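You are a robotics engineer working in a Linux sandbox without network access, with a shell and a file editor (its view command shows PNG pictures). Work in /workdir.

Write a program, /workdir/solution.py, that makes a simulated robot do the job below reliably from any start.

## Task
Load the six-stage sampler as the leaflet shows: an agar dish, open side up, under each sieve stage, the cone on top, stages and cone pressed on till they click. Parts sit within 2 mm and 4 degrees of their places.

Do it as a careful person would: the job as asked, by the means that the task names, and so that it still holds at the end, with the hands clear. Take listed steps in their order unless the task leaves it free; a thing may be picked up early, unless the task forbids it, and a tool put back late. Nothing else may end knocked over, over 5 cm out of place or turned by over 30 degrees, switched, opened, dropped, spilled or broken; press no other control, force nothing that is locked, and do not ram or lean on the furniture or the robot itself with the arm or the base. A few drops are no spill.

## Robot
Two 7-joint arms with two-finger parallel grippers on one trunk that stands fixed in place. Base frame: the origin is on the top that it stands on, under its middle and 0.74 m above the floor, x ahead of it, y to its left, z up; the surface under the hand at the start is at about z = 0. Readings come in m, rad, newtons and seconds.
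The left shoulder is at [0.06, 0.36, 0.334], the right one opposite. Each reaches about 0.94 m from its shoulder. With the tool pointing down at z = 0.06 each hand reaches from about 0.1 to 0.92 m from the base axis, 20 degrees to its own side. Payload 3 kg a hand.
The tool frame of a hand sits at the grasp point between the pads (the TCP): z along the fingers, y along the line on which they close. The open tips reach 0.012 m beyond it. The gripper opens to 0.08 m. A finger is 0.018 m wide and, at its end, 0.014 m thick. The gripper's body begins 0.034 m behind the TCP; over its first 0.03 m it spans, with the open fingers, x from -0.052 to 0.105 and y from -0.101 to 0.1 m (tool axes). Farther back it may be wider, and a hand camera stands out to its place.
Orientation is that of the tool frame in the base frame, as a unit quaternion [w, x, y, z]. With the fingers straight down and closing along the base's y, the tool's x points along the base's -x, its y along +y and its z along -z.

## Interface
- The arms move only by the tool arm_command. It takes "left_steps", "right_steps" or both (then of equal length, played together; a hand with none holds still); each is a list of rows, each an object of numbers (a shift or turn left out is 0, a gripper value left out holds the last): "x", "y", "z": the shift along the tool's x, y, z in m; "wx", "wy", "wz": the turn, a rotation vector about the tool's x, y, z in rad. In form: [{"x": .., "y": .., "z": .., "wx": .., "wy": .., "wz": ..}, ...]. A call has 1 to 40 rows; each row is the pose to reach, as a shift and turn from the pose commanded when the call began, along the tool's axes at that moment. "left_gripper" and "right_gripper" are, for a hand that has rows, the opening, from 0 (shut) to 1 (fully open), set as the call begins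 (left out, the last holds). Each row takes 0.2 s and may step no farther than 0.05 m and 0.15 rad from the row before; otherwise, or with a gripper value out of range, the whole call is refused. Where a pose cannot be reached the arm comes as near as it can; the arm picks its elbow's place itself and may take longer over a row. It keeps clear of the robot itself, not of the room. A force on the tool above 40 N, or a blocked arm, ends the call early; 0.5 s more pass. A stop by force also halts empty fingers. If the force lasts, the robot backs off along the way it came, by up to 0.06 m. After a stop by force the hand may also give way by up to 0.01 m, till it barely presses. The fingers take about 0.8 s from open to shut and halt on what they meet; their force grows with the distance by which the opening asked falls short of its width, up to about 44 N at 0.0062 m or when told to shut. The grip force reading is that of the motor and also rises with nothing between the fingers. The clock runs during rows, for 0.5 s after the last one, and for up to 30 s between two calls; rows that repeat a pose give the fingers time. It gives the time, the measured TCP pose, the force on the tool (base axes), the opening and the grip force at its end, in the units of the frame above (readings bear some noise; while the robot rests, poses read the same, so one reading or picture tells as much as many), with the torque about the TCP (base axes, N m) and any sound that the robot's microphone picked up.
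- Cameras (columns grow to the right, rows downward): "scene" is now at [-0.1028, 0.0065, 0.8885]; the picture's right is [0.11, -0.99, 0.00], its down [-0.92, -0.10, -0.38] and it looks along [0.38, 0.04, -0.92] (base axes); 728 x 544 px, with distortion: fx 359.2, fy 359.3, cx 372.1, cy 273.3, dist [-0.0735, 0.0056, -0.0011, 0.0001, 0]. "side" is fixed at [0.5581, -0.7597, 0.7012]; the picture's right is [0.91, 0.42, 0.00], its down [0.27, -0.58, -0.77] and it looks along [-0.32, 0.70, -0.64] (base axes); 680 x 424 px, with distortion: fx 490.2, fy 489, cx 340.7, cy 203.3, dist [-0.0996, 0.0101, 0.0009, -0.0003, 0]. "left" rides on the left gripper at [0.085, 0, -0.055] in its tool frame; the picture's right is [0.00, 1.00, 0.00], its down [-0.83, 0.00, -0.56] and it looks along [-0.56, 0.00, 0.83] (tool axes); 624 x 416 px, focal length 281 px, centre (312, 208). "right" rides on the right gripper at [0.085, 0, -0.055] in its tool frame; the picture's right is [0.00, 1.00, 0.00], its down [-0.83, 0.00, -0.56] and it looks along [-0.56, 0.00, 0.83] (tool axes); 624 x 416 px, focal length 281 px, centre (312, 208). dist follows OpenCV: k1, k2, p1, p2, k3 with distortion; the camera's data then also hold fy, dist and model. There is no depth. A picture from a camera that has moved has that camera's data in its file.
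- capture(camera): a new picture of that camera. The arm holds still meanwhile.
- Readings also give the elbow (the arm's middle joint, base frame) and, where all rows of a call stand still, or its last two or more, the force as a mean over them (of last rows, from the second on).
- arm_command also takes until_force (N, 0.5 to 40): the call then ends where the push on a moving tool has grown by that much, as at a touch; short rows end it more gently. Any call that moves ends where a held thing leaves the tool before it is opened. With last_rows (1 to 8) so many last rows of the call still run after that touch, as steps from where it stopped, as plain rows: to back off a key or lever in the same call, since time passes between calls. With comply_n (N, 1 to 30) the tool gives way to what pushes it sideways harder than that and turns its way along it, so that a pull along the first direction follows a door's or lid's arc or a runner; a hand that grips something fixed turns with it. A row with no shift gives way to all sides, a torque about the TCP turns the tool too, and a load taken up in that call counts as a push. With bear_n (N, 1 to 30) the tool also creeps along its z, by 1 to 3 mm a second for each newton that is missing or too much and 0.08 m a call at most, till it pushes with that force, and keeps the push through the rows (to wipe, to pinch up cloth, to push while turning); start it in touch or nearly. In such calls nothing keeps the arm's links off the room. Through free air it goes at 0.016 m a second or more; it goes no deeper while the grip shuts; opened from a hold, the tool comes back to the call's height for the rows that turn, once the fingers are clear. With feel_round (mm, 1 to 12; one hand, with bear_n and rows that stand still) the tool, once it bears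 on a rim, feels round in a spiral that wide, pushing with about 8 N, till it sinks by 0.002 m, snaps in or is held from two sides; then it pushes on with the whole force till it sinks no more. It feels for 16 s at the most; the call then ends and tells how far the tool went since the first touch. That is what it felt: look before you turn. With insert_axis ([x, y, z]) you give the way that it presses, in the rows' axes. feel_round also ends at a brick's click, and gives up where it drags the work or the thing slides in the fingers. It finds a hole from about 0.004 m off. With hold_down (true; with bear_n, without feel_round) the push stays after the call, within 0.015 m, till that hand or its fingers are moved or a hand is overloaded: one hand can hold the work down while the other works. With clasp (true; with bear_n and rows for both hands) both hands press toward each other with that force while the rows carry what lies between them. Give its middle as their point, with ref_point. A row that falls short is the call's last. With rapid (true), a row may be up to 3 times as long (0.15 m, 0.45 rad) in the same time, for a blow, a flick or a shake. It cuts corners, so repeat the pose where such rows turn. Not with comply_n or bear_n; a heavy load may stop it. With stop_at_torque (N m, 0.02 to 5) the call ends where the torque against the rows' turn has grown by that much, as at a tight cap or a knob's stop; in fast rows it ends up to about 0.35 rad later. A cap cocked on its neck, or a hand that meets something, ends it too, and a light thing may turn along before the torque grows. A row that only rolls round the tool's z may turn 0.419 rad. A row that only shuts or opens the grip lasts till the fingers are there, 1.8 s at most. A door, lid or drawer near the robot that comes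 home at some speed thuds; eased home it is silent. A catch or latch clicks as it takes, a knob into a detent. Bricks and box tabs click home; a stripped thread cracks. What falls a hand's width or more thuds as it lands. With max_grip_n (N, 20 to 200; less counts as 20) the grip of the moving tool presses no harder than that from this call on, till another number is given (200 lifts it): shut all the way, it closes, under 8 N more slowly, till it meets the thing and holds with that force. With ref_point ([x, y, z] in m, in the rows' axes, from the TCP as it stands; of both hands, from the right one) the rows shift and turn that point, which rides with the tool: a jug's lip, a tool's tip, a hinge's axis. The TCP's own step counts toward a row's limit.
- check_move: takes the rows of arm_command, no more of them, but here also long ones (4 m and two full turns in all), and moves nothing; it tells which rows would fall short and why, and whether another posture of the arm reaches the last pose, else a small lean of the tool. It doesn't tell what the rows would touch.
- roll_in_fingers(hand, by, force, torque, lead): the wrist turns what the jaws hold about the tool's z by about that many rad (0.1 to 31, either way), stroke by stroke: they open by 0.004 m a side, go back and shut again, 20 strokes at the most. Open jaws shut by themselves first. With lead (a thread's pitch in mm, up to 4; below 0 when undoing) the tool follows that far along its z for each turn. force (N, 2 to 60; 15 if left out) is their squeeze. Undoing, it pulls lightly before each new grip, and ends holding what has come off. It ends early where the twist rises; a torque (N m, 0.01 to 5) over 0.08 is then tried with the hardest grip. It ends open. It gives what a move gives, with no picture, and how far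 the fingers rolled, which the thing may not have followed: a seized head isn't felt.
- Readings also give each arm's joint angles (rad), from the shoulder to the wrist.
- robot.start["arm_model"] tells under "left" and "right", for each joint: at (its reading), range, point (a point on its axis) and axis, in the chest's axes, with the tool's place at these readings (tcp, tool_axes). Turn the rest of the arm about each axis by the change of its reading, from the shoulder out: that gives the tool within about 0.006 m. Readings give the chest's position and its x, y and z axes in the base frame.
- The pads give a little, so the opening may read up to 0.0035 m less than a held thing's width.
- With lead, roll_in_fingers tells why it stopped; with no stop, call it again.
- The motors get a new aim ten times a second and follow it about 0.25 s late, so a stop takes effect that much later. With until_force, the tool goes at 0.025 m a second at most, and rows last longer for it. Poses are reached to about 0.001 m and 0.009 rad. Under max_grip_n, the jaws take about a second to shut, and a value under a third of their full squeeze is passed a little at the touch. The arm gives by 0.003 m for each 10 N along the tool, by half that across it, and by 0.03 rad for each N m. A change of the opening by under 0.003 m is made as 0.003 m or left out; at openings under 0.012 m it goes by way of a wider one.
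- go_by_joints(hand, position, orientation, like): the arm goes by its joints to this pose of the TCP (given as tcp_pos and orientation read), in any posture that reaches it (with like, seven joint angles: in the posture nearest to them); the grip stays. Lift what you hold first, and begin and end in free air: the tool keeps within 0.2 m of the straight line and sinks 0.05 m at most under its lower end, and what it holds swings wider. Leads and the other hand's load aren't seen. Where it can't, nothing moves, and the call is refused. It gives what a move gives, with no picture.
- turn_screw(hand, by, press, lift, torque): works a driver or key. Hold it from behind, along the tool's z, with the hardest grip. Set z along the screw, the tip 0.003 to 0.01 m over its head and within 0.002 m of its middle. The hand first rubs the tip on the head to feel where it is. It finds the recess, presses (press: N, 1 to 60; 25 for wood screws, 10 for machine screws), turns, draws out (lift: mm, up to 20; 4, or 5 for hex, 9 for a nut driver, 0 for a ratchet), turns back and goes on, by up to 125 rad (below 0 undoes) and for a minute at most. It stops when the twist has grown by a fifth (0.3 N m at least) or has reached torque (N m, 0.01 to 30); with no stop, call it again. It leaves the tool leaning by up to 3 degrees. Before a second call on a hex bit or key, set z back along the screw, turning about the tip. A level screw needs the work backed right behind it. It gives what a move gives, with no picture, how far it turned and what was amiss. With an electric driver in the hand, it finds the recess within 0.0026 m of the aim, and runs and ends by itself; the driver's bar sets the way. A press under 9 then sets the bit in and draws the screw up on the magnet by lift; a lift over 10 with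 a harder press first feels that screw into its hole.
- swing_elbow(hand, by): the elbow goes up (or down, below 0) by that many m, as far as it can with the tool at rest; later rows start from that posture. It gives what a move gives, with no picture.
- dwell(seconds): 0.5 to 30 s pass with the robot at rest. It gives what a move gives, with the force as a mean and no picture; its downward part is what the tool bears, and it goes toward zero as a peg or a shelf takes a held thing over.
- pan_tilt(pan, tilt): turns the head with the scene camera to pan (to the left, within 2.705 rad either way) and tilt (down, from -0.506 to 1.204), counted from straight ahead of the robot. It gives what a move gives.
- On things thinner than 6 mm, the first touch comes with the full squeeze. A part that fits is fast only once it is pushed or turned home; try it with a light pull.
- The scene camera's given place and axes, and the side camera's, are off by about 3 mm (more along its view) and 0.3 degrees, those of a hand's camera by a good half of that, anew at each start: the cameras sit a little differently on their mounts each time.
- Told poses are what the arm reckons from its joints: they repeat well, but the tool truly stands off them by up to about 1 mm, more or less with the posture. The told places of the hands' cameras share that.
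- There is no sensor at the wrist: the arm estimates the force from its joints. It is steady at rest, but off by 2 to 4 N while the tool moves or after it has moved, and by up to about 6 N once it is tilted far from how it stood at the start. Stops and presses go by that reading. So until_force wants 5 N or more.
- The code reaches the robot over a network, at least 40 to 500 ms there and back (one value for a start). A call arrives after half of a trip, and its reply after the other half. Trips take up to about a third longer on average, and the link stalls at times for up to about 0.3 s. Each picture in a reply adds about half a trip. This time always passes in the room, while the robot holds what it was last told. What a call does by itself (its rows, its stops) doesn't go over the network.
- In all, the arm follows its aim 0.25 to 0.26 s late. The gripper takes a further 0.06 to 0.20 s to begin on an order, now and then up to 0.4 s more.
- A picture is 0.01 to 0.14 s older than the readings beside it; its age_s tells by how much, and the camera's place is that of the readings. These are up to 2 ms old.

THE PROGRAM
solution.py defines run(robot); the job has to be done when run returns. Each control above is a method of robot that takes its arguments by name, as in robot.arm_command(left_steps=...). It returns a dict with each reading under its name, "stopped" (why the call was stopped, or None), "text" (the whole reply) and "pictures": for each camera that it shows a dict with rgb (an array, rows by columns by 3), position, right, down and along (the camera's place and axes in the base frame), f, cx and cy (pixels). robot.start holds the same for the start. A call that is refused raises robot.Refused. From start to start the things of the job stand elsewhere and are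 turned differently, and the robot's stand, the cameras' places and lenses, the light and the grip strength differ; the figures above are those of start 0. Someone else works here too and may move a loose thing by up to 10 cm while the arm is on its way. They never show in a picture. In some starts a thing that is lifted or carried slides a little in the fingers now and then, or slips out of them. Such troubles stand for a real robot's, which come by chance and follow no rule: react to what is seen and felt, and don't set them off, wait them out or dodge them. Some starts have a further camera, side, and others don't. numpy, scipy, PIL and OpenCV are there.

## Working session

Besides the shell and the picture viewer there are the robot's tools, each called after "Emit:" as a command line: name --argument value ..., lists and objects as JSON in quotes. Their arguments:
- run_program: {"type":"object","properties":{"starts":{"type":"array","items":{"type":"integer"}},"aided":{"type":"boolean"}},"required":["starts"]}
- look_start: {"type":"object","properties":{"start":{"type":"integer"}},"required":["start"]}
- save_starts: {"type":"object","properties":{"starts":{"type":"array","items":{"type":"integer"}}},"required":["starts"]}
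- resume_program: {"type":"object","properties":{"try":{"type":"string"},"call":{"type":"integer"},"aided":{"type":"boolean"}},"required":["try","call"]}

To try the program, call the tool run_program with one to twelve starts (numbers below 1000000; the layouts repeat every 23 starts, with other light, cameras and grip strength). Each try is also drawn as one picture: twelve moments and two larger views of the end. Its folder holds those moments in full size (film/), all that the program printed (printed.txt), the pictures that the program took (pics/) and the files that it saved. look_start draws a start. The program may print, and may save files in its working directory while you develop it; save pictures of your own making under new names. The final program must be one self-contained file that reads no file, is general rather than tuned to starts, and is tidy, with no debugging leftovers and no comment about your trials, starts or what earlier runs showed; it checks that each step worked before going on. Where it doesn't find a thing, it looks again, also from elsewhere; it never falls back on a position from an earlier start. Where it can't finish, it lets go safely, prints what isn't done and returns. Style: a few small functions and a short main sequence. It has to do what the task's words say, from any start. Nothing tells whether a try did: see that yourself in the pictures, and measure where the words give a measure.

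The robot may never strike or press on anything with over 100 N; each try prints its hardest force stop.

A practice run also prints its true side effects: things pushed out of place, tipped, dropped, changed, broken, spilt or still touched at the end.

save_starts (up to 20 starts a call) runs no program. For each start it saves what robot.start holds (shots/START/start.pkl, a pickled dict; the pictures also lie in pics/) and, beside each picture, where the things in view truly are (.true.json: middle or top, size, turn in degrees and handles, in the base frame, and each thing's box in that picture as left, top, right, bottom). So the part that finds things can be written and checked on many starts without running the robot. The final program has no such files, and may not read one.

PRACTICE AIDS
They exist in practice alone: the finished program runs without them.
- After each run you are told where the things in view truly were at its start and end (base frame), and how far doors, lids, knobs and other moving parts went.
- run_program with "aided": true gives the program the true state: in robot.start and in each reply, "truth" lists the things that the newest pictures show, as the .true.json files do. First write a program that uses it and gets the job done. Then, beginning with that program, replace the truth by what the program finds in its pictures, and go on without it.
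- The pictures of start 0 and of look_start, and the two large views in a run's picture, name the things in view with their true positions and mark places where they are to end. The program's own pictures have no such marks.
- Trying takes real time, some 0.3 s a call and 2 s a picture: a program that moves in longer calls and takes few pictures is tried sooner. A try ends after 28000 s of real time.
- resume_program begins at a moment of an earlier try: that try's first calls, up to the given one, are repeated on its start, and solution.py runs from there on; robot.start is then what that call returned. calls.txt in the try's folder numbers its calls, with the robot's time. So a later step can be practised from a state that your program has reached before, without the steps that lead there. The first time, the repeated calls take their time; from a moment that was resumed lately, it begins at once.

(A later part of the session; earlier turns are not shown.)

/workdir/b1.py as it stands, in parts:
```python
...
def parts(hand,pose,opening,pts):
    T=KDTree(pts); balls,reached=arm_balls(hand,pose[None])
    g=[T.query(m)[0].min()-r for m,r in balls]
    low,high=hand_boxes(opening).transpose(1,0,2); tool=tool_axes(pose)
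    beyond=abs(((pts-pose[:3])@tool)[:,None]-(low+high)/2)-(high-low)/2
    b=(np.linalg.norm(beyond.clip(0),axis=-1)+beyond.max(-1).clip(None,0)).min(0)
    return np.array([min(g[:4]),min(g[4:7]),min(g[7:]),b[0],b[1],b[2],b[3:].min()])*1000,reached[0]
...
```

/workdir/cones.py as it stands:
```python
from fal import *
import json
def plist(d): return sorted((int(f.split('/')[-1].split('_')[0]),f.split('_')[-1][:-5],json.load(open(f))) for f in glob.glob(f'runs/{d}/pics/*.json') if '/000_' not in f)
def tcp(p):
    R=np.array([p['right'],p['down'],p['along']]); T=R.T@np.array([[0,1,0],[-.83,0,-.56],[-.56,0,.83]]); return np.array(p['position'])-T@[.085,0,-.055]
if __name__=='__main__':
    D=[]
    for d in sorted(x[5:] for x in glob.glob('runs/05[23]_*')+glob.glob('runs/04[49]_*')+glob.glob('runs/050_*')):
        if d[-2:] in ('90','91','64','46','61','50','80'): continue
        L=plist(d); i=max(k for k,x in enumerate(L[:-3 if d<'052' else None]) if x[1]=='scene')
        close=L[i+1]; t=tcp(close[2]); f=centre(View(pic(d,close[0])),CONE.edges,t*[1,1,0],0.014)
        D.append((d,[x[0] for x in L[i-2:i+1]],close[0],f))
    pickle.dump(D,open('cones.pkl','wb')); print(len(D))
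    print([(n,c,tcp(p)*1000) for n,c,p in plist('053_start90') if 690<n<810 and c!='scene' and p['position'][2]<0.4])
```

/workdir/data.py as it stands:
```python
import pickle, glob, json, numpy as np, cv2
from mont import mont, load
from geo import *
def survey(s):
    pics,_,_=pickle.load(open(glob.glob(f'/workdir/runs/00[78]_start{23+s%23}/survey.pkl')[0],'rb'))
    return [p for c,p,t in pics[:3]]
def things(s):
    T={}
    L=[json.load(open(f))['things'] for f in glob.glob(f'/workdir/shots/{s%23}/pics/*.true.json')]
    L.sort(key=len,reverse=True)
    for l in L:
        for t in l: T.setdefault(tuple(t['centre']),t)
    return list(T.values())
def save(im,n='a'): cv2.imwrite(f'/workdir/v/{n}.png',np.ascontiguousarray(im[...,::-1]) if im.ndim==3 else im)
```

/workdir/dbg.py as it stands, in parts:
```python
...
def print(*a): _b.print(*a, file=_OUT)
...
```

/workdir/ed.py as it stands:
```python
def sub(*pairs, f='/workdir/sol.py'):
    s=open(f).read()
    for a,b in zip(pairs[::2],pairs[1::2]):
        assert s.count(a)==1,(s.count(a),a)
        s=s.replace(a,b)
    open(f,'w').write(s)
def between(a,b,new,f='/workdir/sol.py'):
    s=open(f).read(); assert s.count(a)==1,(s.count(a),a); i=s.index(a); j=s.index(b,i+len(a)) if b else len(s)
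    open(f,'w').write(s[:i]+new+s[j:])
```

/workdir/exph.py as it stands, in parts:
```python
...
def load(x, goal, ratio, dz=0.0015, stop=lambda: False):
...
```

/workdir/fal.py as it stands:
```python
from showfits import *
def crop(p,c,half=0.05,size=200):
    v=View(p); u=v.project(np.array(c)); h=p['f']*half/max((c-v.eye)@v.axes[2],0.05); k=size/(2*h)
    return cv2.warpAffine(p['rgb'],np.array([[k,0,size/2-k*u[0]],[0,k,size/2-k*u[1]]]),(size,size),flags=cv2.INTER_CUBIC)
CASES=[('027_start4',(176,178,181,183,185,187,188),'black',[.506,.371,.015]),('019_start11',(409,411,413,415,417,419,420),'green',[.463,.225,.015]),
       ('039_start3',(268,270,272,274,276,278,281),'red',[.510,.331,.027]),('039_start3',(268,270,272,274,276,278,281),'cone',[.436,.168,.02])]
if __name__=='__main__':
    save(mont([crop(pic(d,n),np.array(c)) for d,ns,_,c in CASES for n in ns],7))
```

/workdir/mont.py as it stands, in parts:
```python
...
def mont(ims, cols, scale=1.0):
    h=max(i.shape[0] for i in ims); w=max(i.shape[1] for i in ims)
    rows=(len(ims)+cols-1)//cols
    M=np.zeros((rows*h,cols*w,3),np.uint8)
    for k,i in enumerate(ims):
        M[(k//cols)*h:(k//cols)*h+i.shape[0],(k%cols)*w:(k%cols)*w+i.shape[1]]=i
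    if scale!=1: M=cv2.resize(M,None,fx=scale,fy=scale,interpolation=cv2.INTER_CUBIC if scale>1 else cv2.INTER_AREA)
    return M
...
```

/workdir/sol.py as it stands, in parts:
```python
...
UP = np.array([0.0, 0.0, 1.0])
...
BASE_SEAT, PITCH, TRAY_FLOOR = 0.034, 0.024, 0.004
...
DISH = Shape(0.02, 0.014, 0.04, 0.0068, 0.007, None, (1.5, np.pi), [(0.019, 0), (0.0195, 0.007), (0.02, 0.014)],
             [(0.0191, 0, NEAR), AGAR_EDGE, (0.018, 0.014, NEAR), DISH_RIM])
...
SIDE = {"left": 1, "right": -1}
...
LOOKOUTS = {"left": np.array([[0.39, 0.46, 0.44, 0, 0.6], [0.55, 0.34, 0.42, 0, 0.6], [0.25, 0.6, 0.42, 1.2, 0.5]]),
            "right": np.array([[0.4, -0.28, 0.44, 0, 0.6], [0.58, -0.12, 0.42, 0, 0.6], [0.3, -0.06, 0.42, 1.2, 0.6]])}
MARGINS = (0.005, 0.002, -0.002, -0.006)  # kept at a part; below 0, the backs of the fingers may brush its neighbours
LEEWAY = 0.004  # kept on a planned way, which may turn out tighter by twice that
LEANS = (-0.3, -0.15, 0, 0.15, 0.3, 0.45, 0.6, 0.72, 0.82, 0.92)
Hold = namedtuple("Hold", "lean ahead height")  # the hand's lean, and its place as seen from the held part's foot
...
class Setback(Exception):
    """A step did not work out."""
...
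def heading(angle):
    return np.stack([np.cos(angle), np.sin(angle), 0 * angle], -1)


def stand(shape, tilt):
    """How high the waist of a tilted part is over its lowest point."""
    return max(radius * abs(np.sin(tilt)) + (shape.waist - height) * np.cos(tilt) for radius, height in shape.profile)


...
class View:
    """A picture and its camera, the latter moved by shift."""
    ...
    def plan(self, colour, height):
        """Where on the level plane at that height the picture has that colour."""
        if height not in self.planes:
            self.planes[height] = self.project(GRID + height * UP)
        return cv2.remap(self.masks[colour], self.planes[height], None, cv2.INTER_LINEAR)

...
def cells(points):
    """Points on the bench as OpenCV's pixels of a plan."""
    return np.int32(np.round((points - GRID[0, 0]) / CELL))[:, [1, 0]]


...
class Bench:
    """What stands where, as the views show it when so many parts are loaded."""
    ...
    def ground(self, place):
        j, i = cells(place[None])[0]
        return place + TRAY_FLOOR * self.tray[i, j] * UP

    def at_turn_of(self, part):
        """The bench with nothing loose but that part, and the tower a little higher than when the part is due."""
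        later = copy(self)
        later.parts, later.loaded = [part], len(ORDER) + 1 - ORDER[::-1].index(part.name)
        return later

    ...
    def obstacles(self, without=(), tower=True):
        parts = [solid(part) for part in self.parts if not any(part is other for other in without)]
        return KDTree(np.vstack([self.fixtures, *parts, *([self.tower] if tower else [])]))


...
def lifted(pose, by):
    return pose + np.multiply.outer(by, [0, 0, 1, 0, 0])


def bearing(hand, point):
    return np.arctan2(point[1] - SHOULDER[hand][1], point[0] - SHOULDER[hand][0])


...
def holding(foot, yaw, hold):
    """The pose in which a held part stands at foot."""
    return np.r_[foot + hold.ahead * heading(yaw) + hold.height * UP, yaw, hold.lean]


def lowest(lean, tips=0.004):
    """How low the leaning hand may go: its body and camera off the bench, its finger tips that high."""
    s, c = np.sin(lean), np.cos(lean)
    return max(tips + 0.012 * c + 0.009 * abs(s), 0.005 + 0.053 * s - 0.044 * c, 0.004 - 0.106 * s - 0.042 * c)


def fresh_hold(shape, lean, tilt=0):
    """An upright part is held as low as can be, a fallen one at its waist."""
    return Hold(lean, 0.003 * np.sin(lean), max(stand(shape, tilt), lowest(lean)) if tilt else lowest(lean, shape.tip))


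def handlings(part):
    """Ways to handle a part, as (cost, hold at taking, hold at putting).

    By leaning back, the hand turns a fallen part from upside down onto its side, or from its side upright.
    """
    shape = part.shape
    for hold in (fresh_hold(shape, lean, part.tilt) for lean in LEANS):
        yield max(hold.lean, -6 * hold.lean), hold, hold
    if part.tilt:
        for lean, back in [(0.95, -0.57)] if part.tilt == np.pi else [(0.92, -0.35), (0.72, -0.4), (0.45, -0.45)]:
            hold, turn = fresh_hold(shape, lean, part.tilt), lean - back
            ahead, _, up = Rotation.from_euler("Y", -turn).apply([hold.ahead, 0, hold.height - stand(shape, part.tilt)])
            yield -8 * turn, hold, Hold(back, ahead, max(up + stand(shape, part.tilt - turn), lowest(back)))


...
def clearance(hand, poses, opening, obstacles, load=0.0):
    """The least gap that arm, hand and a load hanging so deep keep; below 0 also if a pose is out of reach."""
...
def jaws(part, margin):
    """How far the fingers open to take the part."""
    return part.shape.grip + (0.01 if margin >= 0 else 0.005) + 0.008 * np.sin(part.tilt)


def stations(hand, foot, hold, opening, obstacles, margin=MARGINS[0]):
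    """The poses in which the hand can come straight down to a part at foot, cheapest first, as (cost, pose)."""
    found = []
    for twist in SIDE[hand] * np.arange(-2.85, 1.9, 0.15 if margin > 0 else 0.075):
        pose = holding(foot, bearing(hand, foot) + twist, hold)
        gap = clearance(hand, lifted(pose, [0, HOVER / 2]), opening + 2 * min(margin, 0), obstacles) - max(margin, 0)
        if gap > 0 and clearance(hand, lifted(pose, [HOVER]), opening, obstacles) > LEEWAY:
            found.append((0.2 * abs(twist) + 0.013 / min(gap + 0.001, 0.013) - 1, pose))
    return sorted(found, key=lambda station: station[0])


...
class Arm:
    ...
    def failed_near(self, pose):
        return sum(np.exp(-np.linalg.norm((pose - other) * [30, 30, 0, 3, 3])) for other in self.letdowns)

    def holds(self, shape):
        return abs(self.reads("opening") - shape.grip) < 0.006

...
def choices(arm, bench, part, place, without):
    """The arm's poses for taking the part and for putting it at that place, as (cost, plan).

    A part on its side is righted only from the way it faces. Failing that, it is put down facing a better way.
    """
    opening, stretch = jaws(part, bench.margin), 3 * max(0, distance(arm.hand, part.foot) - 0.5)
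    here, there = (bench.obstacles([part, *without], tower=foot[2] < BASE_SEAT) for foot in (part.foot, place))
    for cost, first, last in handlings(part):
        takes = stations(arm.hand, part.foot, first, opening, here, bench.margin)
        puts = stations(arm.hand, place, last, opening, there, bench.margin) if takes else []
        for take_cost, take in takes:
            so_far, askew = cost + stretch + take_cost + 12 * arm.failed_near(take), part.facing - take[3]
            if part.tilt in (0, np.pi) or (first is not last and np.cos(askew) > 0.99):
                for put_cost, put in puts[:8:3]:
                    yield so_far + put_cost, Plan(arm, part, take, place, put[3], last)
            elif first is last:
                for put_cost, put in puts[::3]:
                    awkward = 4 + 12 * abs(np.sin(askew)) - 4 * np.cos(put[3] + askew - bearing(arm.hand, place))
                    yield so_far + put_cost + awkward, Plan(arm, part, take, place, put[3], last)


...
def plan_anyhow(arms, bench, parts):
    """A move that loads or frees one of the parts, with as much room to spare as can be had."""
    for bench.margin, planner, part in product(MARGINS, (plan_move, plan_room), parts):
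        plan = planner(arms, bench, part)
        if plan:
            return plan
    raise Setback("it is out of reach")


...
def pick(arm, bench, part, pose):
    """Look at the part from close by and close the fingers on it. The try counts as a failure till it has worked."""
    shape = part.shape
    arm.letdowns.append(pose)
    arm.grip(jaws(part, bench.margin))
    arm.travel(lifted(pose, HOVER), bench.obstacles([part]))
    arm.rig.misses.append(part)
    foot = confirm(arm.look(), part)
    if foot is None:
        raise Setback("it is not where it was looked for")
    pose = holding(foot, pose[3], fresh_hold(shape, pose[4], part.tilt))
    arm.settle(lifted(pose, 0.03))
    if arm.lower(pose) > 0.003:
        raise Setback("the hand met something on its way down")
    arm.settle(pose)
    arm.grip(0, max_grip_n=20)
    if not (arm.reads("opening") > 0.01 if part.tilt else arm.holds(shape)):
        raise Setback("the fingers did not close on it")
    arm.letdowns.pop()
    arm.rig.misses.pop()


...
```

View /workdir/v/a.png

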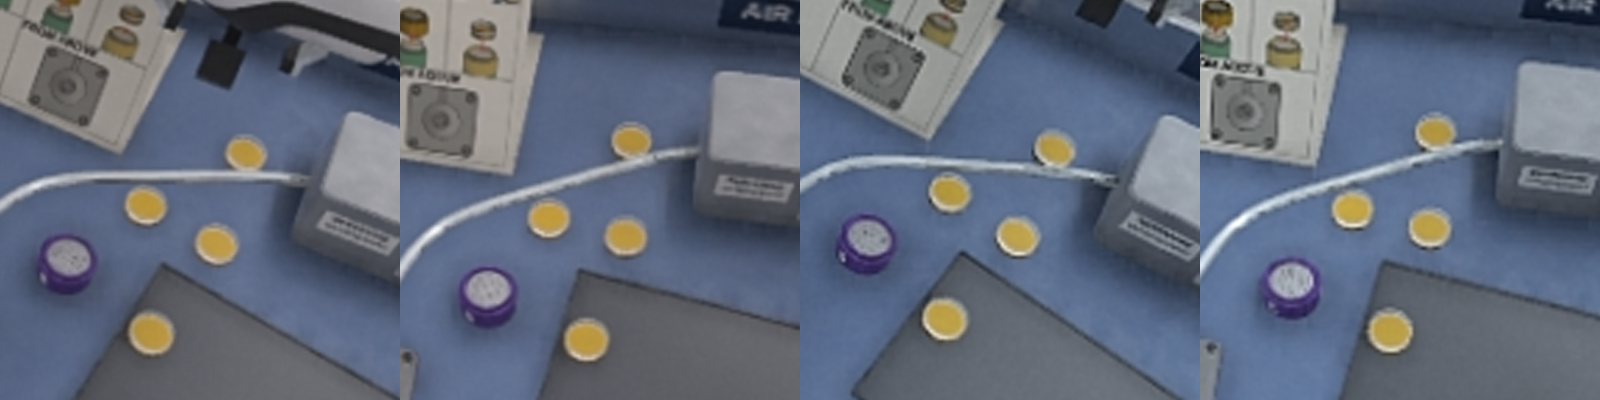

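```bash
cd /workdir && cat > t8.py <<'E'
from cones import *
d='057_start97'
ns=(538,540,542,544,546,548,549)
b0=Bench([View(pic(d,n)) for n in (7,9,11)],0)
for name,b in (('late',Bench([View(pic(d,n)) for n in ns],10)),('first',Bench([View(pic(d,n)) for n in ns],10,b0.sampler))):
    print(name,b.axis*1000, b.sampler[1][0].mean(0)*1000)
    q=b.parts[0]; ob=b.obstacles([q])
    for hand in SIDE:
     for off,up in ((0,0),(0.004,0),(-0.004,0),(0.006,0),(-0.006,0),(0,0.003),(0.004,0.003),(-0.004,0.003)):
      best=[]
      for lean in (-0.45,*LEANS,0.37):
        hold=fresh_hold(DISH,lean); hold=hold._replace(ahead=hold.ahead+off,height=hold.height+up)
        for twist in SIDE[hand]*np.arange(-2.85,1.9,0.075):
            pose=holding(q.foot,bearing(hand,q.foot)+twist,hold)
            best.append((round(1000*clearance(hand,lifted(pose,[0,0.03]),0.041,ob),1),round(1000*clearance(hand,lifted(pose,[0,0.03]),0.033,ob),1),lean,round(pose[3],2)))
      print(hand,off,up,[tuple(map(float,x)) for x in sorted(best)[-4:]])
E
python t8.py; python - <<'E'
import sys; sys.path.insert(0,'/workdir')
from cones import *
import glob
for d in sorted(x[5:] for x in glob.glob('runs/*') if int(x.split('start')[-1].split('_')[0])%23==5):
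    for n,c,p in plist(d):
        if c!='scene':
            t=tcp(p)
            if np.linalg.norm(t[:2]-[.62,-.03])<0.05 and t[2]<0.15:
                R=np.array([p['right'],p['down'],p['along']]); T=R.T@np.array([[0,1,0],[-.83,0,-.56],[-.56,0,.83]])
                print(d,n,c,t*1000,np.arctan2(-T[0,1],T[1,1]),np.arctan2(T[2,0],-T[2,2]))
E
```

```text
late [304. 192.   0.] [ 606.5  -177.78   46.  ]
left 0 0 [(-0.5, -0.5, -0.3, -2.26), (-0.4, 1.0, 0.37, 0.82), (-0.3, 0.3, -0.3, -2.33), (-0.2, 0.2, 0.3, 0.82)]
left 0.004 0 [(0.2, 0.5, 0.37, 0.97), (1.7, 1.7, 0.3, 0.82), (1.7, 2.6, 0.37, 0.82), (2.9, 2.9, 0.37, 0.74)]
left -0.004 0 [(-0.5, -0.5, -0.3, -2.41), (-0.2, -0.2, -0.3, -2.18), (-0.0, 0.6, -0.3, -2.26), (1.9, 1.9, -0.3, -2.33)]
left 0.006 0 [(2.1, 2.1, 0.3, 0.74), (3.1, 3.5, 0.3, 0.82), (3.5, 4.1, 0.37, 0.82), (4.8, 4.8, 0.37, 0.74)]
left -0.006 0 [(0.7, 0.8, -0.15, -2.26), (1.3, 1.3, -0.3, -2.26), (1.5, 1.5, -0.3, -2.41), (3.1, 3.7, -0.3, -2.33)]
left 0 0.003 [(-0.9, -0.3, -0.15, -2.26), (-0.4, 0.2, 0.37, 0.82), (-0.4, 0.5, -0.3, -2.33), (-0.4, 0.7, 0.3, 0.82)]
left 0.004 0.003 [(0.0, 2.3, 0.3, 0.89), (0.6, 3.7, 0.37, 0.82), (1.1, 3.8, 0.3, 0.82), (1.8, 1.8, 0.37, 0.74)]
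left -0.004 0.003 [(-0.0, 1.3, -0.15, -2.26), (-0.0, 2.5, -0.3, -2.26), (0.2, 0.9, -0.15, -2.18), (1.3, 3.8, -0.3, -2.33)]
right 0 0 [(-0.8, -0.8, 0.3, 0.91), (-0.3, 0.8, 0.37, 0.84), (-0.1, 0.5, 0.37, 0.76), (-0.0, -0.0, 0.3, 0.84)]
right 0.004 0 [(1.1, 2.2, 0.37, 0.84), (1.2, 1.2, 0.3, 0.84), (1.6, 1.6, 0.3, 0.76), (3.6, 4.1, 0.37, 0.76)]
right -0.004 0 [(-2.2, -2.2, 0.3, 0.91), (-1.6, -1.6, 0.3, 0.84), (-1.6, -1.5, 0.37, 0.91), (-0.7, -0.7, 0.37, 0.84)]
right 0.006 0 [(2.8, 2.8, 0.3, 0.84), (2.9, 3.5, 0.37, 0.84), (3.5, 3.5, 0.3, 0.76), (4.5, 5.4, 0.37, 0.76)]
right -0.006 0 [(-2.7, -2.7, 0.45, 0.91), (-2.4, -2.4, 0.3, 0.84), (-2.4, -2.2, 0.37, 0.91), (-1.4, -1.4, 0.37, 0.84)]
right 0 0.003 [(-1.5, -1.2, 0.3, 1.21), (-0.8, -0.6, 0.37, 0.76), (-0.3, 0.3, 0.3, 0.84), (-0.3, 0.3, 0.37, 0.84)]
right 0.004 0.003 [(0.1, 1.8, 0.3, 0.91), (0.4, 3.8, 0.3, 0.84), (0.7, 0.7, 0.3, 0.76), (2.5, 3.2, 0.37, 0.76)]
right -0.004 0.003 [(-2.1, -2.1, 0.37, 1.21), (-2.0, -2.0, 0.37, 1.14), (-1.8, -0.8, 0.3, 1.06), (-1.4, -1.4, 0.3, 1.14)]
first [300. 192.   0.] [ 608.91 -172.44   46.  ]
left 0 0 [(-2.0, -2.0, 0.3, 0.89), (-1.9, -1.9, -0.3, -2.26), (-1.2, -1.2, 0.37, 0.89), (-0.3, -0.3, 0.37, 0.82)]
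left 0.004 0 [(-0.5, 0.1, 0.3, 0.89), (0.2, 0.3, 0.37, 0.89), (0.4, 0.8, 0.3, 0.82), (1.3, 2.6, 0.37, 0.82)]
left -0.004 0 [(-1.5, -1.5, -0.3, -2.18), (-1.4, -0.7, -0.15, -2.26), (-0.4, 0.3, -0.3, -2.26), (0.2, 0.2, -0.3, -2.33)]
left 0.006 0 [(0.1, 1.3, 0.3, 0.89), (0.9, 2.1, 0.37, 0.89), (1.0, 2.6, 0.3, 0.82), (2.0, 3.1, 0.37, 0.82)]
left -0.006 0 [(-1.4, -0.2, -0.15, -2.26), (-0.7, -0.2, -0.3, -2.18), (0.2, 1.5, -0.3, -2.26), (1.1, 2.1, -0.3, -2.33)]
left 0 0.003 [(-1.5, -0.0, 0.3, 0.89), (-1.4, -1.3, -0.3, -2.03), (-1.3, -1.3, -0.15, -2.18), (-1.3, 0.2, -0.3, -2.26)]
left 0.004 0.003 [(-0.1, -0.1, 0.3, 0.82), (-0.1, 1.0, 0.37, 0.89), (0.2, 1.1, 0.3, 0.89), (0.8, 2.3, 0.37, 0.82)]
left -0.004 0.003 [(-1.1, -1.0, -0.15, -2.11), (-0.7, -0.7, -0.3, -2.33), (-0.7, -0.7, -0.15, -2.18), (0.3, 1.1, -0.3, -2.26)]
right 0 0 [(-2.2, -2.2, 0.3, 0.91), (-1.7, -1.7, 0.3, 0.84), (-1.4, -1.4, 0.37, 0.91), (-0.5, -0.5, 0.37, 0.84)]
right 0.004 0 [(-0.5, -0.5, 0.37, 0.76), (-0.1, 0.0, 0.37, 0.91), (0.2, 1.4, 0.3, 0.84), (1.0, 2.0, 0.37, 0.84)]
right -0.004 0 [(-3.4, -3.4, 0.0, -1.11), (-3.3, -3.3, 0.3, 0.91), (-2.8, -2.8, 0.37, 0.91), (-2.7, -2.7, 0.37, 0.84)]
right 0.006 0 [(0.7, 1.5, 0.37, 0.91), (0.8, 2.4, 0.3, 0.84), (1.4, 1.4, 0.37, 0.76), (1.8, 3.0, 0.37, 0.84)]
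right -0.006 0 [(-3.6, -3.6, 0.0, -1.04), (-3.6, -3.6, 0.37, 0.91), (-3.3, -3.3, 0.3, 2.11), (-3.2, -3.2, 0.45, 0.91)]
right 0 0.003 [(-2.1, -0.0, 0.37, 0.84), (-1.9, -1.9, 0.37, 1.14), (-1.7, -0.9, 0.3, 1.06), (-1.6, -1.6, 0.3, 1.14)]
right 0.004 0.003 [(-0.7, 1.1, 0.37, 0.91), (-0.4, 1.1, 0.3, 0.91), (0.2, 1.8, 0.37, 0.84), (0.7, 1.2, 0.3, 0.84)]
right -0.004 0.003 [(-2.1, -1.1, 0.3, 0.91), (-2.0, -2.0, 0.3, 1.06), (-2.0, -2.0, 0.37, 0.99), (-1.4, -1.4, 0.3, 0.99)]
019_start5 543 left [620.68 -28.81  81.23] -2.1069971664015306 -0.3070886910358619
019_start5 575 left [621.17 -27.31  80.29] -2.1008574131696953 -0.3055892484996774
019_start5 632 right [619.75 -28.86  80.07] 1.435786546791799 0.4505567194115179
019_start5 660 left [623.01 -27.19  81.54] -2.098215736192552 -0.30202855372541104
019_start5 690 left [620.5  -27.24  79.66] -2.1038235462362063 -0.3053082287965252
019_start5 721 left [620.49 -28.92  80.79] -2.1065511378672017 -0.3055892484996774
019_start5 749 left [619.63 -29.81  79.86] -2.109380714988241 -0.30330912321653253
019_start5 777 left [622.99 -27.41  81.47] -2.0992450751908196 -0.2993268249860875
019_start5 834 left [621.58 -27.75  79.79] -2.107494291827437 -0.2984680936421547
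027_start5 586 left [621.44 -27.82  80.8 ] -2.327057294332736 -0.30366834314942387
052_start74 551 left [623.37 -28.46  81.77] 0.8227428084309703 0.2963965427944174
```

```bash
cd /workdir && python - <<'E'
from ed import *
sub('''MARGINS = (0.005, 0.002, -0.002, -0.006)  # kept at a part; below 0, the backs of the fingers may brush its neighbours''',
'''MARGINS = (0.005, 0.002, -0.002, -0.007)  # kept at a part; below 0, the hand may brush its neighbours''',
'''def handlings(part):
    """Ways to handle a part, as (cost, hold at taking, hold at putting).

    By leaning back, the hand turns a fallen part from upside down onto its side, or from its side upright.
    """
    shape = part.shape
    for hold in (fresh_hold(shape, lean, part.tilt) for lean in LEANS):
        yield max(hold.lean, -6 * hold.lean), hold, hold
''','''def handlings(part, margin):
    """Ways to handle a part, as (cost, hold at taking, hold at putting).

    Where room is short, the pads may grip an upright part off their middle.
    By leaning back, the hand turns a fallen part from upside down onto its side, or from its side upright.
    """
    shape, grips = part.shape, product(LEANS, [0])
    if margin < 0 and not part.tilt:
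        grips = product(np.linspace(LEANS[0], LEANS[-1], 17), (0, 0.005, -0.005))
    for lean, offset in grips:
        hold = fresh_hold(shape, lean, part.tilt, offset)
        yield max(lean, -6 * lean) + 100 * abs(offset), hold, hold
''',
'''def fresh_hold(shape, lean, tilt=0):
    """An upright part is held as low as can be, a fallen one at its waist."""
    return Hold(lean, 0.003 * np.sin(lean), max(stand(shape, tilt), lowest(lean)) if tilt else lowest(lean, shape.tip))
''','''def fresh_hold(shape, lean, tilt, offset=0.0):
    """An upright part is held as low as can be, a fallen one at its waist."""
    height = max(stand(shape, tilt), lowest(lean)) if tilt else lowest(lean, shape.tip)
    return Hold(lean, 0.003 * np.sin(lean) + offset, height)
''',
'''    found = []
    for twist in SIDE[hand]''','''    found, slim, wanted = [], opening + 2 * min(margin, 0), max(margin, margin / 2)
    for twist in SIDE[hand]''',
'''opening + 2 * min(margin, 0), obstacles) - max(margin, 0)''','''slim, obstacles) - wanted''',
'''in handlings(part):''','''in handlings(part, bench.margin):''',
'''    """A move that loads or frees one of the parts, with as much room to spare as can be had."""''',
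'''    """A move that loads or frees one of the parts and has not failed twice, with as much room as can be had."""''',
'''        if plan:
            return plan
    raise Setback("it is out of reach")''','''        if plan and plan.arm.failed_near(plan.take) < 1.5:
            return plan
    raise Setback("it is out of reach")''',
'''    shape = part.shape
    arm.letdowns.append(pose)''','''    arm.letdowns.append(pose)''',
'''    pose = holding(foot, pose[3], fresh_hold(shape, pose[4], part.tilt))
''','''    pose = pose + np.r_[foot - part.foot, 0, 0]
''',
'''if part.tilt else arm.holds(shape)):''','''if part.tilt else arm.holds(part.shape)):''')
E
cat > t8.py <<'E'
from cones import *
import time
d='057_start97'
class A(Arm):
    def __init__(s,h,axis): s.hand=h; s.axis=axis; s.letdowns=[]
    pose=property(lambda s: LOOKOUTS[s.hand][0])
    def can_follow(s,p): return True
ns=(538,540,542,544,546,548,549)
b0=Bench([View(pic(d,n)) for n in (7,9,11)],0)
V=[View(pic(d,n)) for n in ns]
for sh in ([0,0,0],[.003,0,0],[.003,.003,0],[.005,.005,0],[.007,.007,0]):
    b=Bench(V,10,(b0.sampler[0],[p+sh for p in b0.sampler[1]])); q=b.parts[0]
    arms=[A(h,b.axis) for h in SIDE]
    for k in range(6 if sh==[0,0,0] else 1):
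        t=time.time()
        try: p=plan_anyhow(arms,b,[q]); print(sh,b.margin,p.arm.hand,p.take,np.array(p.hold)*[1,1000,1000],p.target,round(time.time()-t)); p.arm.letdowns.append(p.take)
        except Setback as e: print(sh,e)
E
python t8.py; cat off.py | head -40; python -c "
import json;print(json.load(open('/workdir/shots/5/pics/000_scene.true.json')))" | cut -c1-1500
```

```text
[0, 0, 0] -0.002 right [ 0.62 -0.02  0.02  0.84  0.39] [ 0.39  6.13 21.31] [0.3  0.19 0.15] 27
[0, 0, 0] -0.002 left [ 0.62 -0.02  0.02  0.82  0.39] [ 0.39  6.13 21.31] [0.3  0.19 0.15] 26
[0, 0, 0] -0.002 left [ 0.62 -0.02  0.02 -2.33 -0.3 ] [-0.3  -5.89 20.92] [0.3  0.19 0.15] 27
[0, 0, 0] -0.002 right [ 0.62 -0.02  0.02  0.76  0.39] [ 0.39  6.13 21.31] [0.3  0.19 0.15] 26
[0, 0, 0] -0.002 left [ 0.62 -0.02  0.02  0.82  0.31] [ 0.31  5.92 20.97] [0.3  0.19 0.15] 24
[0, 0, 0] -0.002 left [ 0.62 -0.02  0.02 -2.26 -0.3 ] [-0.3  -5.89 20.92] [0.3  0.19 0.15] 24
[0.003, 0, 0] -0.002 left [ 0.62 -0.02  0.02  0.82  0.39] [ 0.39  6.13 21.31] [0.3  0.19 0.15] 23
[0.003, 0.003, 0] -0.002 right [ 0.62 -0.02  0.02  0.84  0.39] [ 0.39  6.13 21.31] [0.3  0.19 0.15] 24
[0.005, 0.005, 0] -0.007 right [ 0.62 -0.02  0.02  0.84  0.39] [ 0.39  6.13 21.31] [0.3  0.19 0.15] 113
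[0.007, 0.007, 0] -0.007 right [ 0.62 -0.03  0.02 -1.19 -0.15] [-0.15  4.56 19.99] [0.3  0.19 0.15] 117
from data import survey, things, load, topview, mont, save, pickle
from sol import *
import sol, time
np.set_printoptions(precision=2,suppress=True,linewidth=200)
def truth(s):
    return [({'dish':'dish','cone':'cone','tage':'stage'}[t['name'][-4:]],np.array([*t['centre'][:2],t['foot_top_z'][0]])) for t in things(s) if t['name'][-4:] in ('dish','cone','tage')]
if __name__=='__main__':
  B=pickle.load(open('bases.pkl','rb')); out={}
  for s in range(23):
    t0=time.time(); V=[View(p) for p in survey(s)]; b=Bench(V,0); T=truth(s); out[s]=b
    e=sorted((round(1000*min(np.linalg.norm(p.foot-c) for k,c in T if k==('stage' if p.name in STAGES else p.name))),p.name) for p in b.parts)
    tr=[np.array(t['centre'][:2]) for t in things(s) if t['name']=='dish tray']; lf=[np.array(t['centre'][:2]) for t in things(s) if t['name']=='leaflet']
    print(s,len(b.parts),e[6][0],e[-2:],'axis',((b.axis[:2]-B[s][:2])*1000).round(),'tray',[((GRID[b.tray>0].mean(0)[:2]-c)*1000).round() for c in tr],'leaf',((b.fixtures[-len(LEAFLET[0]):].mean(0)[:2]-lf[0])*1000).round(),round(time.time()-t0,1))
  pickle.dump(out,open('/tmp/benches.pkl','wb'))
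{'time_s': 0.0, 'things': [{'name': 'small agar dish', 'centre': [0.278, 0.319, 0.007], 'size': [0.04, 0.04, 0.014], 'yaw': -110.0, 'tilt': 0, 'foot_top_z': [0.0, 0.014], 'box': [349, 330, 362, 345]}, {'name': 'small agar dish', 'centre': [0.383, -0.008, 0.011], 'size': [0.04, 0.04, 0.014], 'yaw': 177.0, 'tilt': 0, 'foot_top_z': [0.004, 0.018], 'box': [468, 353, 484, 369]}, {'name': 'small agar dish', 'centre': [0.189, 0.07, 0.007], 'size': [0.04, 0.04, 0.014], 'yaw': 49.0, 'tilt': 0, 'foot_top_z': [0.0, 0.014], 'box': [411, 400, 427, 418]}, {'name': 'small agar dish', 'centre': [0.515, 0.044, 0.007], 'size': [0.04, 0.04, 0.014], 'yaw': -38.0, 'tilt': 0, 'foot_top_z': [0.0, 0.014], 'box': [468, 312, 482, 325]}, {'name': 'small agar dish', 'centre': [0.621, -0.028, 0.007], 'size': [0.04, 0.04, 0.014], 'yaw': 123.0, 'tilt': 0, 'foot_top_z': [0.0, 0.014], 'box': [501, 297, 515, 309]}, {'name': 'small agar dish', 'centre': [0.505, -0.033, 0.007], 'size': [0.04, 0.04, 0.014], 'yaw': -176.0, 'tilt': 0, 'foot_top_z': [0.0, 0.014], 'box': [490, 326, 506, 340]}, {'name': 'sieve stage', 'centre': [0.44, 0.406, 0.015], 'size': [0.055, 0.055, 0.03], 'yaw': -22.0, 'tilt': 0, 'foot_top_z': [0.0, 0.03], 'box': [352, 276, 369, 295]}, {'name': 'sieve stage', 'centre': [0.416, 0.09, 0.015], 'size': [0.055, 0.055, 0.03], 'yaw': 1.0, 'tilt': 0, 'foot_top_z': [0.0, 0.03], 'box': [438, 326, 458, 347]}, {'name': 'sieve stage', 'centre': [0.474, 0.569, 0.015], 'size': [0.055, 0.055, 0.03], 'yaw': 12
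```

```bash
cd /workdir && cat > reach2.py <<'E'
from cones import *
rng=np.random.default_rng(int(sys.argv[1])); C=Counter()
for d in sorted(x[5:] for x in glob.glob('runs/05[23]_*'))[int(sys.argv[1])::2]:
    L=plist(d); k=[k for k,x in enumerate(L) if x[1]=='scene'][0]
    b=Bench([View(pic(d,x[0])) for x in L[:k+1]],0)
    low=KDTree(b.fixtures[b.fixtures[:,2]>0.0045][:,:2])
    for q in b.parts*6:
        f=q.foot*[1,1,0]+rng.uniform(0.03,0.1)*heading(rng.uniform(0,7)); j,i=cells(f[None])[0]
        if low.query(f[:2])[0]<q.shape.radius+0.002 or not b.top[i,j]: continue
        p=q._replace(foot=b.ground(f)); l=b.at_turn_of(p); l.loaded-=2; ob=l.obstacles([p])
        m=next((m for m in MARGINS for _,h,_ in handlings(p,m) for hand in SIDE if stations(hand,p.foot,h,jaws(p,m),ob,m)),None)
        C[m]+=1
        if m is None or m<-0.003: print(d,p.name,p.foot*1000,m,'rel axis',(p.foot-b.axis)*1000,'gap',round(1000*(low.query(f[:2])[0]-q.shape.radius)),flush=True)
print(C)
E
(OMP_NUM_THREADS=1 python reach2.py 0 > /tmp/r0 & OMP_NUM_THREADS=1 python reach2.py 1 > /tmp/r1; wait); cat /tmp/r0 /tmp/r1
```

```text
Counter({0.005: 690, -0.002: 9, 0.002: 4})
Counter({0.005: 641, -0.002: 6, 0.002: 5})
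```

```bash
cd /workdir && cat sol.py dbg.py > solution.py && awk 'length>120' sol.py; cat rl.sh
```

```text
grep -v '^  j\|NONE\|o0.00' runs/$1/log.txt | awk '/^plan_move/{last=$0; next} {if(last) print last; last=""; print}' | cut -c1-150 | head -${2:-40}
```

Emit:
run_program --starts '[97,120,143,166]' --aided true

```text
start 97: the program ran to its end; ended at 1001 s after 625 calls; force stops 0; side effects: none; picture: runs/058_start97/film.png
truly, at the start (base frame, m): small agar dish middle [0.278, 0.319, 0.007], turned -110.0 degrees; small agar dish middle [0.383, -0.008, 0.011], turned 177.0 degrees; small agar dish middle [0.188, 0.07, 0.007], turned 49.0 degrees; small agar dish middle [0.515, 0.044, 0.007], turned -38.0 degrees; small agar dish middle [0.621, -0.028, 0.007], turned 123.0 degrees; small agar dish middle [0.505, -0.033, 0.007], turned -176.0 degrees; sieve stage middle [0.44, 0.406, 0.015], turned -22.0 degrees; sieve stage middle [0.416, 0.09, 0.015], turned 1.0 degrees; sieve stage middle [0.474, 0.569, 0.015], turned 126.0 degrees; sieve stage middle [0.244, 0.619, 0.015], turned 18.0 degrees; sieve stage middle [0.338, 0.509, 0.015], turned -154.0 degrees; sieve stage middle [0.257, 0.405, 0.015], turned -155.0 degrees; inlet cone middle [0.497, 0.287, 0.026], turned -109.0 degrees; dish tray middle [0.35, -0.111, 0.005], turned -98.0 degrees; leaflet middle [0.668, 0.294, 0.133], turned -92.0 degrees
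truly, at the end (base frame, m): small agar dish middle [0.303, 0.193, 0.041], turned -108.0 degrees; small agar dish middle [0.303, 0.193, 0.065], turned -125.0 degrees; small agar dish middle [0.303, 0.192, 0.089], turned 116.0 degrees; small agar dish middle [0.303, 0.192, 0.113], turned -6.0 degrees; small agar dish middle [0.303, 0.193, 0.161], turned 40.0 degrees; small agar dish middle [0.303, 0.193, 0.137], turned -111.0 degrees; sieve stage middle [0.303, 0.192, 0.049], turned -47.0 degrees; sieve stage middle [0.303, 0.192, 0.073], turned 4.0 degrees; sieve stage middle [0.303, 0.192, 0.097], turned 64.0 degrees; sieve stage middle [0.303, 0.192, 0.121], turned -70.0 degrees; sieve stage middle [0.303, 0.192, 0.145], turned 144.0 degrees; sieve stage middle [0.303, 0.192, 0.169], turned 158.0 degrees; inlet cone middle [0.303, 0.192, 0.205], turned -135.0 degrees
plan_room for dish: None
Another try with the dish part: the fingers did not close on it.
plan_room for dish: None
plan_room for dish: None
The sampler is loaded.
END [('c', 1, 0)] 13 [0. 1.]

start 120: the program ran to its end; ended at 858 s after 603 calls; force stops 0; side effects: none; picture: runs/058_start120/film.png
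truly, at the start (base frame, m): small agar dish middle [0.278, 0.319, 0.007], turned -110.0 degrees; small agar dish middle [0.383, -0.008, 0.011], turned 177.0 degrees; small agar dish middle [0.188, 0.07, 0.007], turned 49.0 degrees; small agar dish middle [0.515, 0.044, 0.007], turned -38.0 degrees; small agar dish middle [0.621, -0.028, 0.007], turned 123.0 degrees; small agar dish middle [0.505, -0.033, 0.007], turned -176.0 degrees; sieve stage middle [0.44, 0.406, 0.015], turned -22.0 degrees; sieve stage middle [0.416, 0.09, 0.015], turned 1.0 degrees; sieve stage middle [0.474, 0.569, 0.015], turned 126.0 degrees; sieve stage middle [0.244, 0.619, 0.015], turned 18.0 degrees; sieve stage middle [0.338, 0.509, 0.015], turned -154.0 degrees; sieve stage middle [0.257, 0.405, 0.015], turned -155.0 degrees; inlet cone middle [0.497, 0.287, 0.026], turned -109.0 degrees; leaflet middle [0.668, 0.294, 0.133], turned -92.0 degrees; dish tray middle [0.35, -0.111, 0.005], turned -98.0 degrees
truly, at the end (base frame, m): small agar dish middle [0.303, 0.191, 0.041], turned -107.0 degrees; small agar dish middle [0.303, 0.192, 0.089], turned 162.0 degrees; small agar dish middle [0.303, 0.192, 0.065], turned -45.0 degrees; small agar dish middle [0.303, 0.192, 0.113], turned -5.0 degrees; small agar dish middle [0.303, 0.193, 0.161], turned 39.0 degrees; small agar dish middle [0.303, 0.192, 0.137], turned -102.0 degrees; sieve stage middle [0.303, 0.192, 0.049], turned -45.0 degrees; sieve stage middle [0.303, 0.192, 0.073], turned 3.0 degrees; sieve stage middle [0.303, 0.192, 0.097], turned 64.0 degrees; sieve stage middle [0.303, 0.192, 0.121], turned -71.0 degrees; sieve stage middle [0.303, 0.192, 0.145], turned 143.0 degrees; sieve stage middle [0.303,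 0.192, 0.17], turned 158.0 degrees; inlet cone middle [0.303, 0.192, 0.205], turned -134.0 degrees
plan_room for dish: None
Another try with the dish part: it is not where it was looked for.
plan_room for dish: None
plan_room for dish: None
The sampler is loaded.
END [('t', 1, 0), ('c', 1, 0)] 13 [0. 2.]

start 143: the program ran to its end; ended at 909 s after 599 calls; force stops 0; side effects: none; picture: runs/058_start143/film.png
truly, at the start (base frame, m): small agar dish middle [0.278, 0.319, 0.007], turned -110.0 degrees; small agar dish middle [0.383, -0.008, 0.011], turned 177.0 degrees; small agar dish middle [0.188, 0.07, 0.007], turned 49.0 degrees; small agar dish middle [0.515, 0.044, 0.007], turned -38.0 degrees; small agar dish middle [0.621, -0.028, 0.007], turned 123.0 degrees; small agar dish middle [0.505, -0.033, 0.007], turned -176.0 degrees; sieve stage middle [0.44, 0.406, 0.015], turned -22.0 degrees; sieve stage middle [0.416, 0.09, 0.015], turned 1.0 degrees; sieve stage middle [0.474, 0.569, 0.015], turned 126.0 degrees; sieve stage middle [0.244, 0.619, 0.015], turned 18.0 degrees; sieve stage middle [0.338, 0.509, 0.015], turned -154.0 degrees; sieve stage middle [0.257, 0.405, 0.015], turned -155.0 degrees; inlet cone middle [0.497, 0.287, 0.026], turned -109.0 degrees; leaflet middle [0.668, 0.294, 0.133], turned -92.0 degrees; dish tray middle [0.35, -0.111, 0.005], turned -98.0 degrees
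truly, at the end (base frame, m): small agar dish middle [0.303, 0.193, 0.041], turned -108.0 degrees; small agar dish middle [0.303, 0.192, 0.089], turned 162.0 degrees; small agar dish middle [0.302, 0.192, 0.065], turned 43.0 degrees; small agar dish middle [0.303, 0.193, 0.113], turned -6.0 degrees; small agar dish middle [0.303, 0.192, 0.161], turned 141.0 degrees; sieve stage middle [0.303, 0.192, 0.049], turned -46.0 degrees; sieve stage middle [0.303, 0.192, 0.073], turned 4.0 degrees; sieve stage middle [0.303, 0.192, 0.097], turned 64.0 degrees; sieve stage middle [0.303, 0.192, 0.121], turned -71.0 degrees; sieve stage middle [0.303, 0.192, 0.145], turned 144.0 degrees; sieve stage middle [0.303, 0.192, 0.169], turned 158.0 degrees; inlet cone middle [0.303, 0.192, 0.205], turned -135.0 degrees
plan_room for dish: None
plan_room for dish: None
plan_room for dish: None
The sampler is loaded.
END [('c', 1, 0)] 12 [1. 1.]

start 166: the program ran to its end; ended at 959 s after 591 calls; force stops 0; side effects: none; picture: runs/058_start166/film.png
truly, at the start (base frame, m): small agar dish middle [0.278, 0.319, 0.007], turned -110.0 degrees; small agar dish middle [0.383, -0.008, 0.011], turned 177.0 degrees; small agar dish middle [0.188, 0.07, 0.007], turned 49.0 degrees; small agar dish middle [0.515, 0.044, 0.007], turned -38.0 degrees; small agar dish middle [0.621, -0.028, 0.007], turned 123.0 degrees; small agar dish middle [0.505, -0.033, 0.007], turned -176.0 degrees; sieve stage middle [0.44, 0.406, 0.015], turned -22.0 degrees; sieve stage middle [0.416, 0.09, 0.015], turned 1.0 degrees; sieve stage middle [0.474, 0.569, 0.015], turned 126.0 degrees; sieve stage middle [0.244, 0.619, 0.015], turned 18.0 degrees; sieve stage middle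 [0.338, 0.509, 0.015], turned -154.0 degrees; sieve stage middle [0.257, 0.405, 0.015], turned -155.0 degrees; inlet cone middle [0.497, 0.287, 0.026], turned -109.0 degrees; leaflet middle [0.668, 0.294, 0.133], turned -92.0 degrees; dish tray middle [0.35, -0.111, 0.005], turned -98.0 degrees
truly, at the end (base frame, m): small agar dish middle [0.304, 0.192, 0.041], turned -109.0 degrees; small agar dish middle [0.303, 0.192, 0.089], turned 170.0 degrees; small agar dish middle [0.303, 0.192, 0.065], turned 41.0 degrees; small agar dish middle [0.303, 0.193, 0.113], turned 3.0 degrees; small agar dish middle [0.303, 0.192, 0.161], turned 146.0 degrees; small agar dish middle [0.303, 0.193, 0.137], turned -102.0 degrees; sieve stage middle [0.303, 0.192, 0.049], turned -46.0 degrees; sieve stage middle [0.303, 0.192, 0.073], turned 3.0 degrees; sieve stage middle [0.303, 0.192, 0.097], turned 154.0 degrees; sieve stage middle [0.303, 0.192, 0.121], turned -71.0 degrees; sieve stage middle [0.303, 0.192, 0.145], turned 143.0 degrees; sieve stage middle [0.303, 0.192, 0.17], turned 157.0 degrees; inlet cone middle [0.303, 0.192, 0.205], turned -135.0 degrees
plan_room for dish: None
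Another try with the blue part: it is not where it was looked for.
plan_room for dish: None
plan_room for dish: None
The sampler is loaded.
END [('t', 1, 0), ('c', 1, 0)] 13 [1. 1.]
```

```bash
cd /workdir && sh rl.sh 058_start97 400 | grep -B8 -A6 'did not close' | head -40; for s in 97 120 143 166; do echo == $s; sh rl.sh 058_start$s 600 | grep -A7 'plan_move dish \[6'; done; cat > t9.py <<'E'
from cones import *
ims=[]
for d in ('058_start143','057_start94','057_start98','057_start100'):
    L=plist(d); k=[k for k,x in enumerate(L) if x[1]=='scene'][0]
    b=Bench([View(pic(d,x[0])) for x in L[:k+1]],0); row={}
    for k,(n,c,p) in enumerate(L):
        if c=='scene' or k<15: continue
        t=tcp(p)
        if np.linalg.norm((t-b.axis)[:2])<0.02 and L[k-1][1]==c and np.linalg.norm((tcp(L[k-1][2])-b.axis)[:2])<0.02:
            lv=round((t[2]-0.081-BASE_SEAT)/PITCH); im=crop(pic(d,n),b.axis+(BASE_SEAT+PITCH*lv)*UP,0.04,200); cv2.putText(im,f'{d[9:]} {lv}',(2,14),0,0.5,(0,255,0),1); row[lv]=im
    ims+=[row.get(lv,np.zeros((200,200,3),np.uint8)) for lv in range(6)]
save(mont(ims,6))
E
python t9.py
```

```text
  fit seen_hold pic150 d[ 0.29 -0.21  0.82] turn 1.4 sc 1.96 true-fit [ 0.77 -0.35  0.29] tilt 0
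  c155 t215.2 left [302.8 192.9 112.5] F[ 1.3 -2.2 -1.5] o0.0 q3 0.033  | 
  c161 t223.6 left [303.8 191.   72. ] F[-0.1 -1.6  9.1] o0.0 q3 0.035  | 
  c162 t224.9 left [303.9 190.9  71.7] F[ 0.6 -1.  10.3] o0.0 q3 0.037  | 
  c163 t226.3 left [303.  191.5  70.9] F[3.1 2.2 9.6] o0.0 q3 0.035  | snap
plan_move dish [184.39  68.74   0.  ] right twist 0.00 lean 0.15 to [303.74 191.69  58.  ]
  fit confirm pic179 d[4.39 0.49 0.  ] turn 0.0 sc 1.75 true-fit [-0.78  0.77  0.  ] tilt 0
  c186 t266.4 right [189.4  69.5  19.7] F[ 1.8  0.2 -0.2] o0.0 q3 0.382  | 
Another try with the dish part: the fingers did not close on it.
plan_move dish [380.88  -9.64   4.  ] left twist -0.75 lean 0.3 to [302.94 192.64  58.  ]
  fit confirm pic199 d[2.12 2.37 0.  ] turn 0.0 sc 1.89 true-fit [ 0.   -0.72 -0.  ] tilt 0
  c203 t297.5 left [382.5  -8.   25.5] F[ 3.2 -0.6 -0.2] o0.0391 q3 0.389  | 
  fit seen_hold pic208 d[-0.68  0.47  0.53] turn 0.4 sc 1.63 true-fit [ 1.11 -0.57 -1.4 ] tilt 0
  fit seen_hold pic208 d[-0.65  0.44  0.46] turn 0.3 sc 1.63 true-fit [ 1.08 -0.55 -1.33] tilt 0
plan_move purple [416.22  90.33   0.  ] left twist -0.00 lean 0.15 to [302.94 192.64  58.  ]
== 97
plan_move dish [619.95 -30.46   0.  ] left twist 1.42 lean 0.38625000000000004 to [302.94 192.64 154.  ]
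  fit confirm pic504 d[1.19 2.67 0.  ] turn 0.0 sc 1.88 true-fit [-0.14 -0.21  0.  ] tilt 0
  c509 t827.0 left [625.1 -23.2  21.1] F[ 0.5 -0.8 -2.1] o0.0382 q3 0.227  | 
  fit seen_hold pic514 d[-1.14  0.79  1.17] turn 0.1 sc 1.50 true-fit [ 0.38 -0.99 -1.26] tilt 0
  fit seen_hold pic514 d[-1.19  0.83  1.29] turn 0.0 sc 1.50 true-fit [ 0.43 -1.03 -1.38] tilt 0
plan_move red [257.76 405.31   0.  ] left twist -0.00 lean 0.6 to [302.94 192.64 154.  ]
  fit confirm pic537 d[-1.1  -0.23  0.  ] turn 0.0 sc 1.72 true-fit [ 0.34 -0.08  0.  ] tilt 0
  c549 t883.6 left [257.8 405.1  20.6] F[ 1.7  0.7 -3.3] o0.0541 q3 -0.035  | 
== 120
plan_move dish [620.03 -28.67   0.  ] left twist 1.42 lean 0.38625000000000004 to [303.4  193.32 154.  ]
  fit confirm pic486 d[1.91 2.7  0.  ] turn 0.0 sc 2.02 true-fit [-0.95 -2.03  0.  ] tilt 0
  c490 t711.1 left [626.3 -21.4  21.1] F[0.6 0.4 1. ] o0.0378 q3 0.237  | 
  fit seen_hold pic495 d[-0.33  0.22 -1.62] turn 0.2 sc 1.48 true-fit [ 0.28 -0.29  1.13] tilt 0
  fit seen_hold pic495 d[-0.33  0.22 -1.62] turn 0.2 sc 1.48 true-fit [ 0.28 -0.29  1.13] tilt 0
plan_move red [257.11 403.36   0.  ] left twist -0.00 lean 0.6 to [303.4  193.32 154.  ]
  fit confirm pic516 d[-1.07  2.58  0.  ] turn 0.0 sc 1.75 true-fit [ 0.95 -0.94  0.  ] tilt 0
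  c526 t755.2 left [257.8 406.7  19.8] F[1.7 0.9 1.6] o0.0542 q3 -0.031  | 
== 143
plan_move dish [619.5  -27.37   0.  ] right twist 0.30 lean 0.38625000000000004 to [302.69 192.46 154.  ]
  fit confirm pic488 d[ 1.23 -0.17  0.  ] turn 0.0 sc 1.85 true-fit [ 0.26 -0.46  0.  ] tilt 0
  c500 t761.5 right [625.3 -23.5  21.8] F[-1.6  0.9 -0.5] o0.038 q3 0.171  | 
  fit seen_hold pic505 d[-0.22 -0.51 -0.19] turn 1.0 sc 1.44 true-fit [ 1.18  0.33 -1.21] tilt 0
  fit seen_hold pic505 d[-0.24 -0.55 -0.19] turn 1.1 sc 1.44 true-fit [ 1.2   0.36 -1.2 ] tilt 0
plan_move red [256.81 404.34   0.  ] left twist -0.00 lean 0.6 to [303.33 192.15 154.  ]
  fit confirm pic526 d[-0.22  0.94  0.  ] turn 0.0 sc 1.73 true-fit [ 0.41 -0.27  0.  ] tilt 0
  c529 t805.2 left [258.1 405.6  19.9] F[2.1 0.3 0.4] o0.0542 q3 0.002  | 
== 166
plan_move dish [620.82 -28.08   0.  ] right twist 0.22 lean 0.31 to [303.55 192.74 154.  ]
  fit confirm pic476 d[0.98 0.65 0.  ] turn 0.0 sc 1.99 true-fit [-0.8  -0.57  0.  ] tilt 0
  c480 t791.9 right [626.3 -23.2  21.8] F[-0.8  2.1  1.3] o0.0385 q3 0.166  | 
  fit seen_hold pic485 d[-0.37 -0.83 -0.4 ] turn 0.3 sc 1.56 true-fit [ 0.35  0.15 -0.72] tilt 0
  fit seen_hold pic485 d[-0.34 -0.77 -0.46] turn 0.4 sc 1.56 true-fit [ 0.32  0.09 -0.66] tilt 0
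plan_move red [259.02 407.15   0.  ] left twist -0.00 lean 0.6 to [303.15 193.02 154.  ]
  fit confirm pic504 d[-2.41 -1.65  0.  ] turn 0.0 sc 1.79 true-fit [ 0.39 -0.5   0.  ] tilt 0
  c511 t840.2 left [258.6 406.1  20.4] F[ 0.3  0.2 -1. ] o0.0541 q3 -0.021  | 
```

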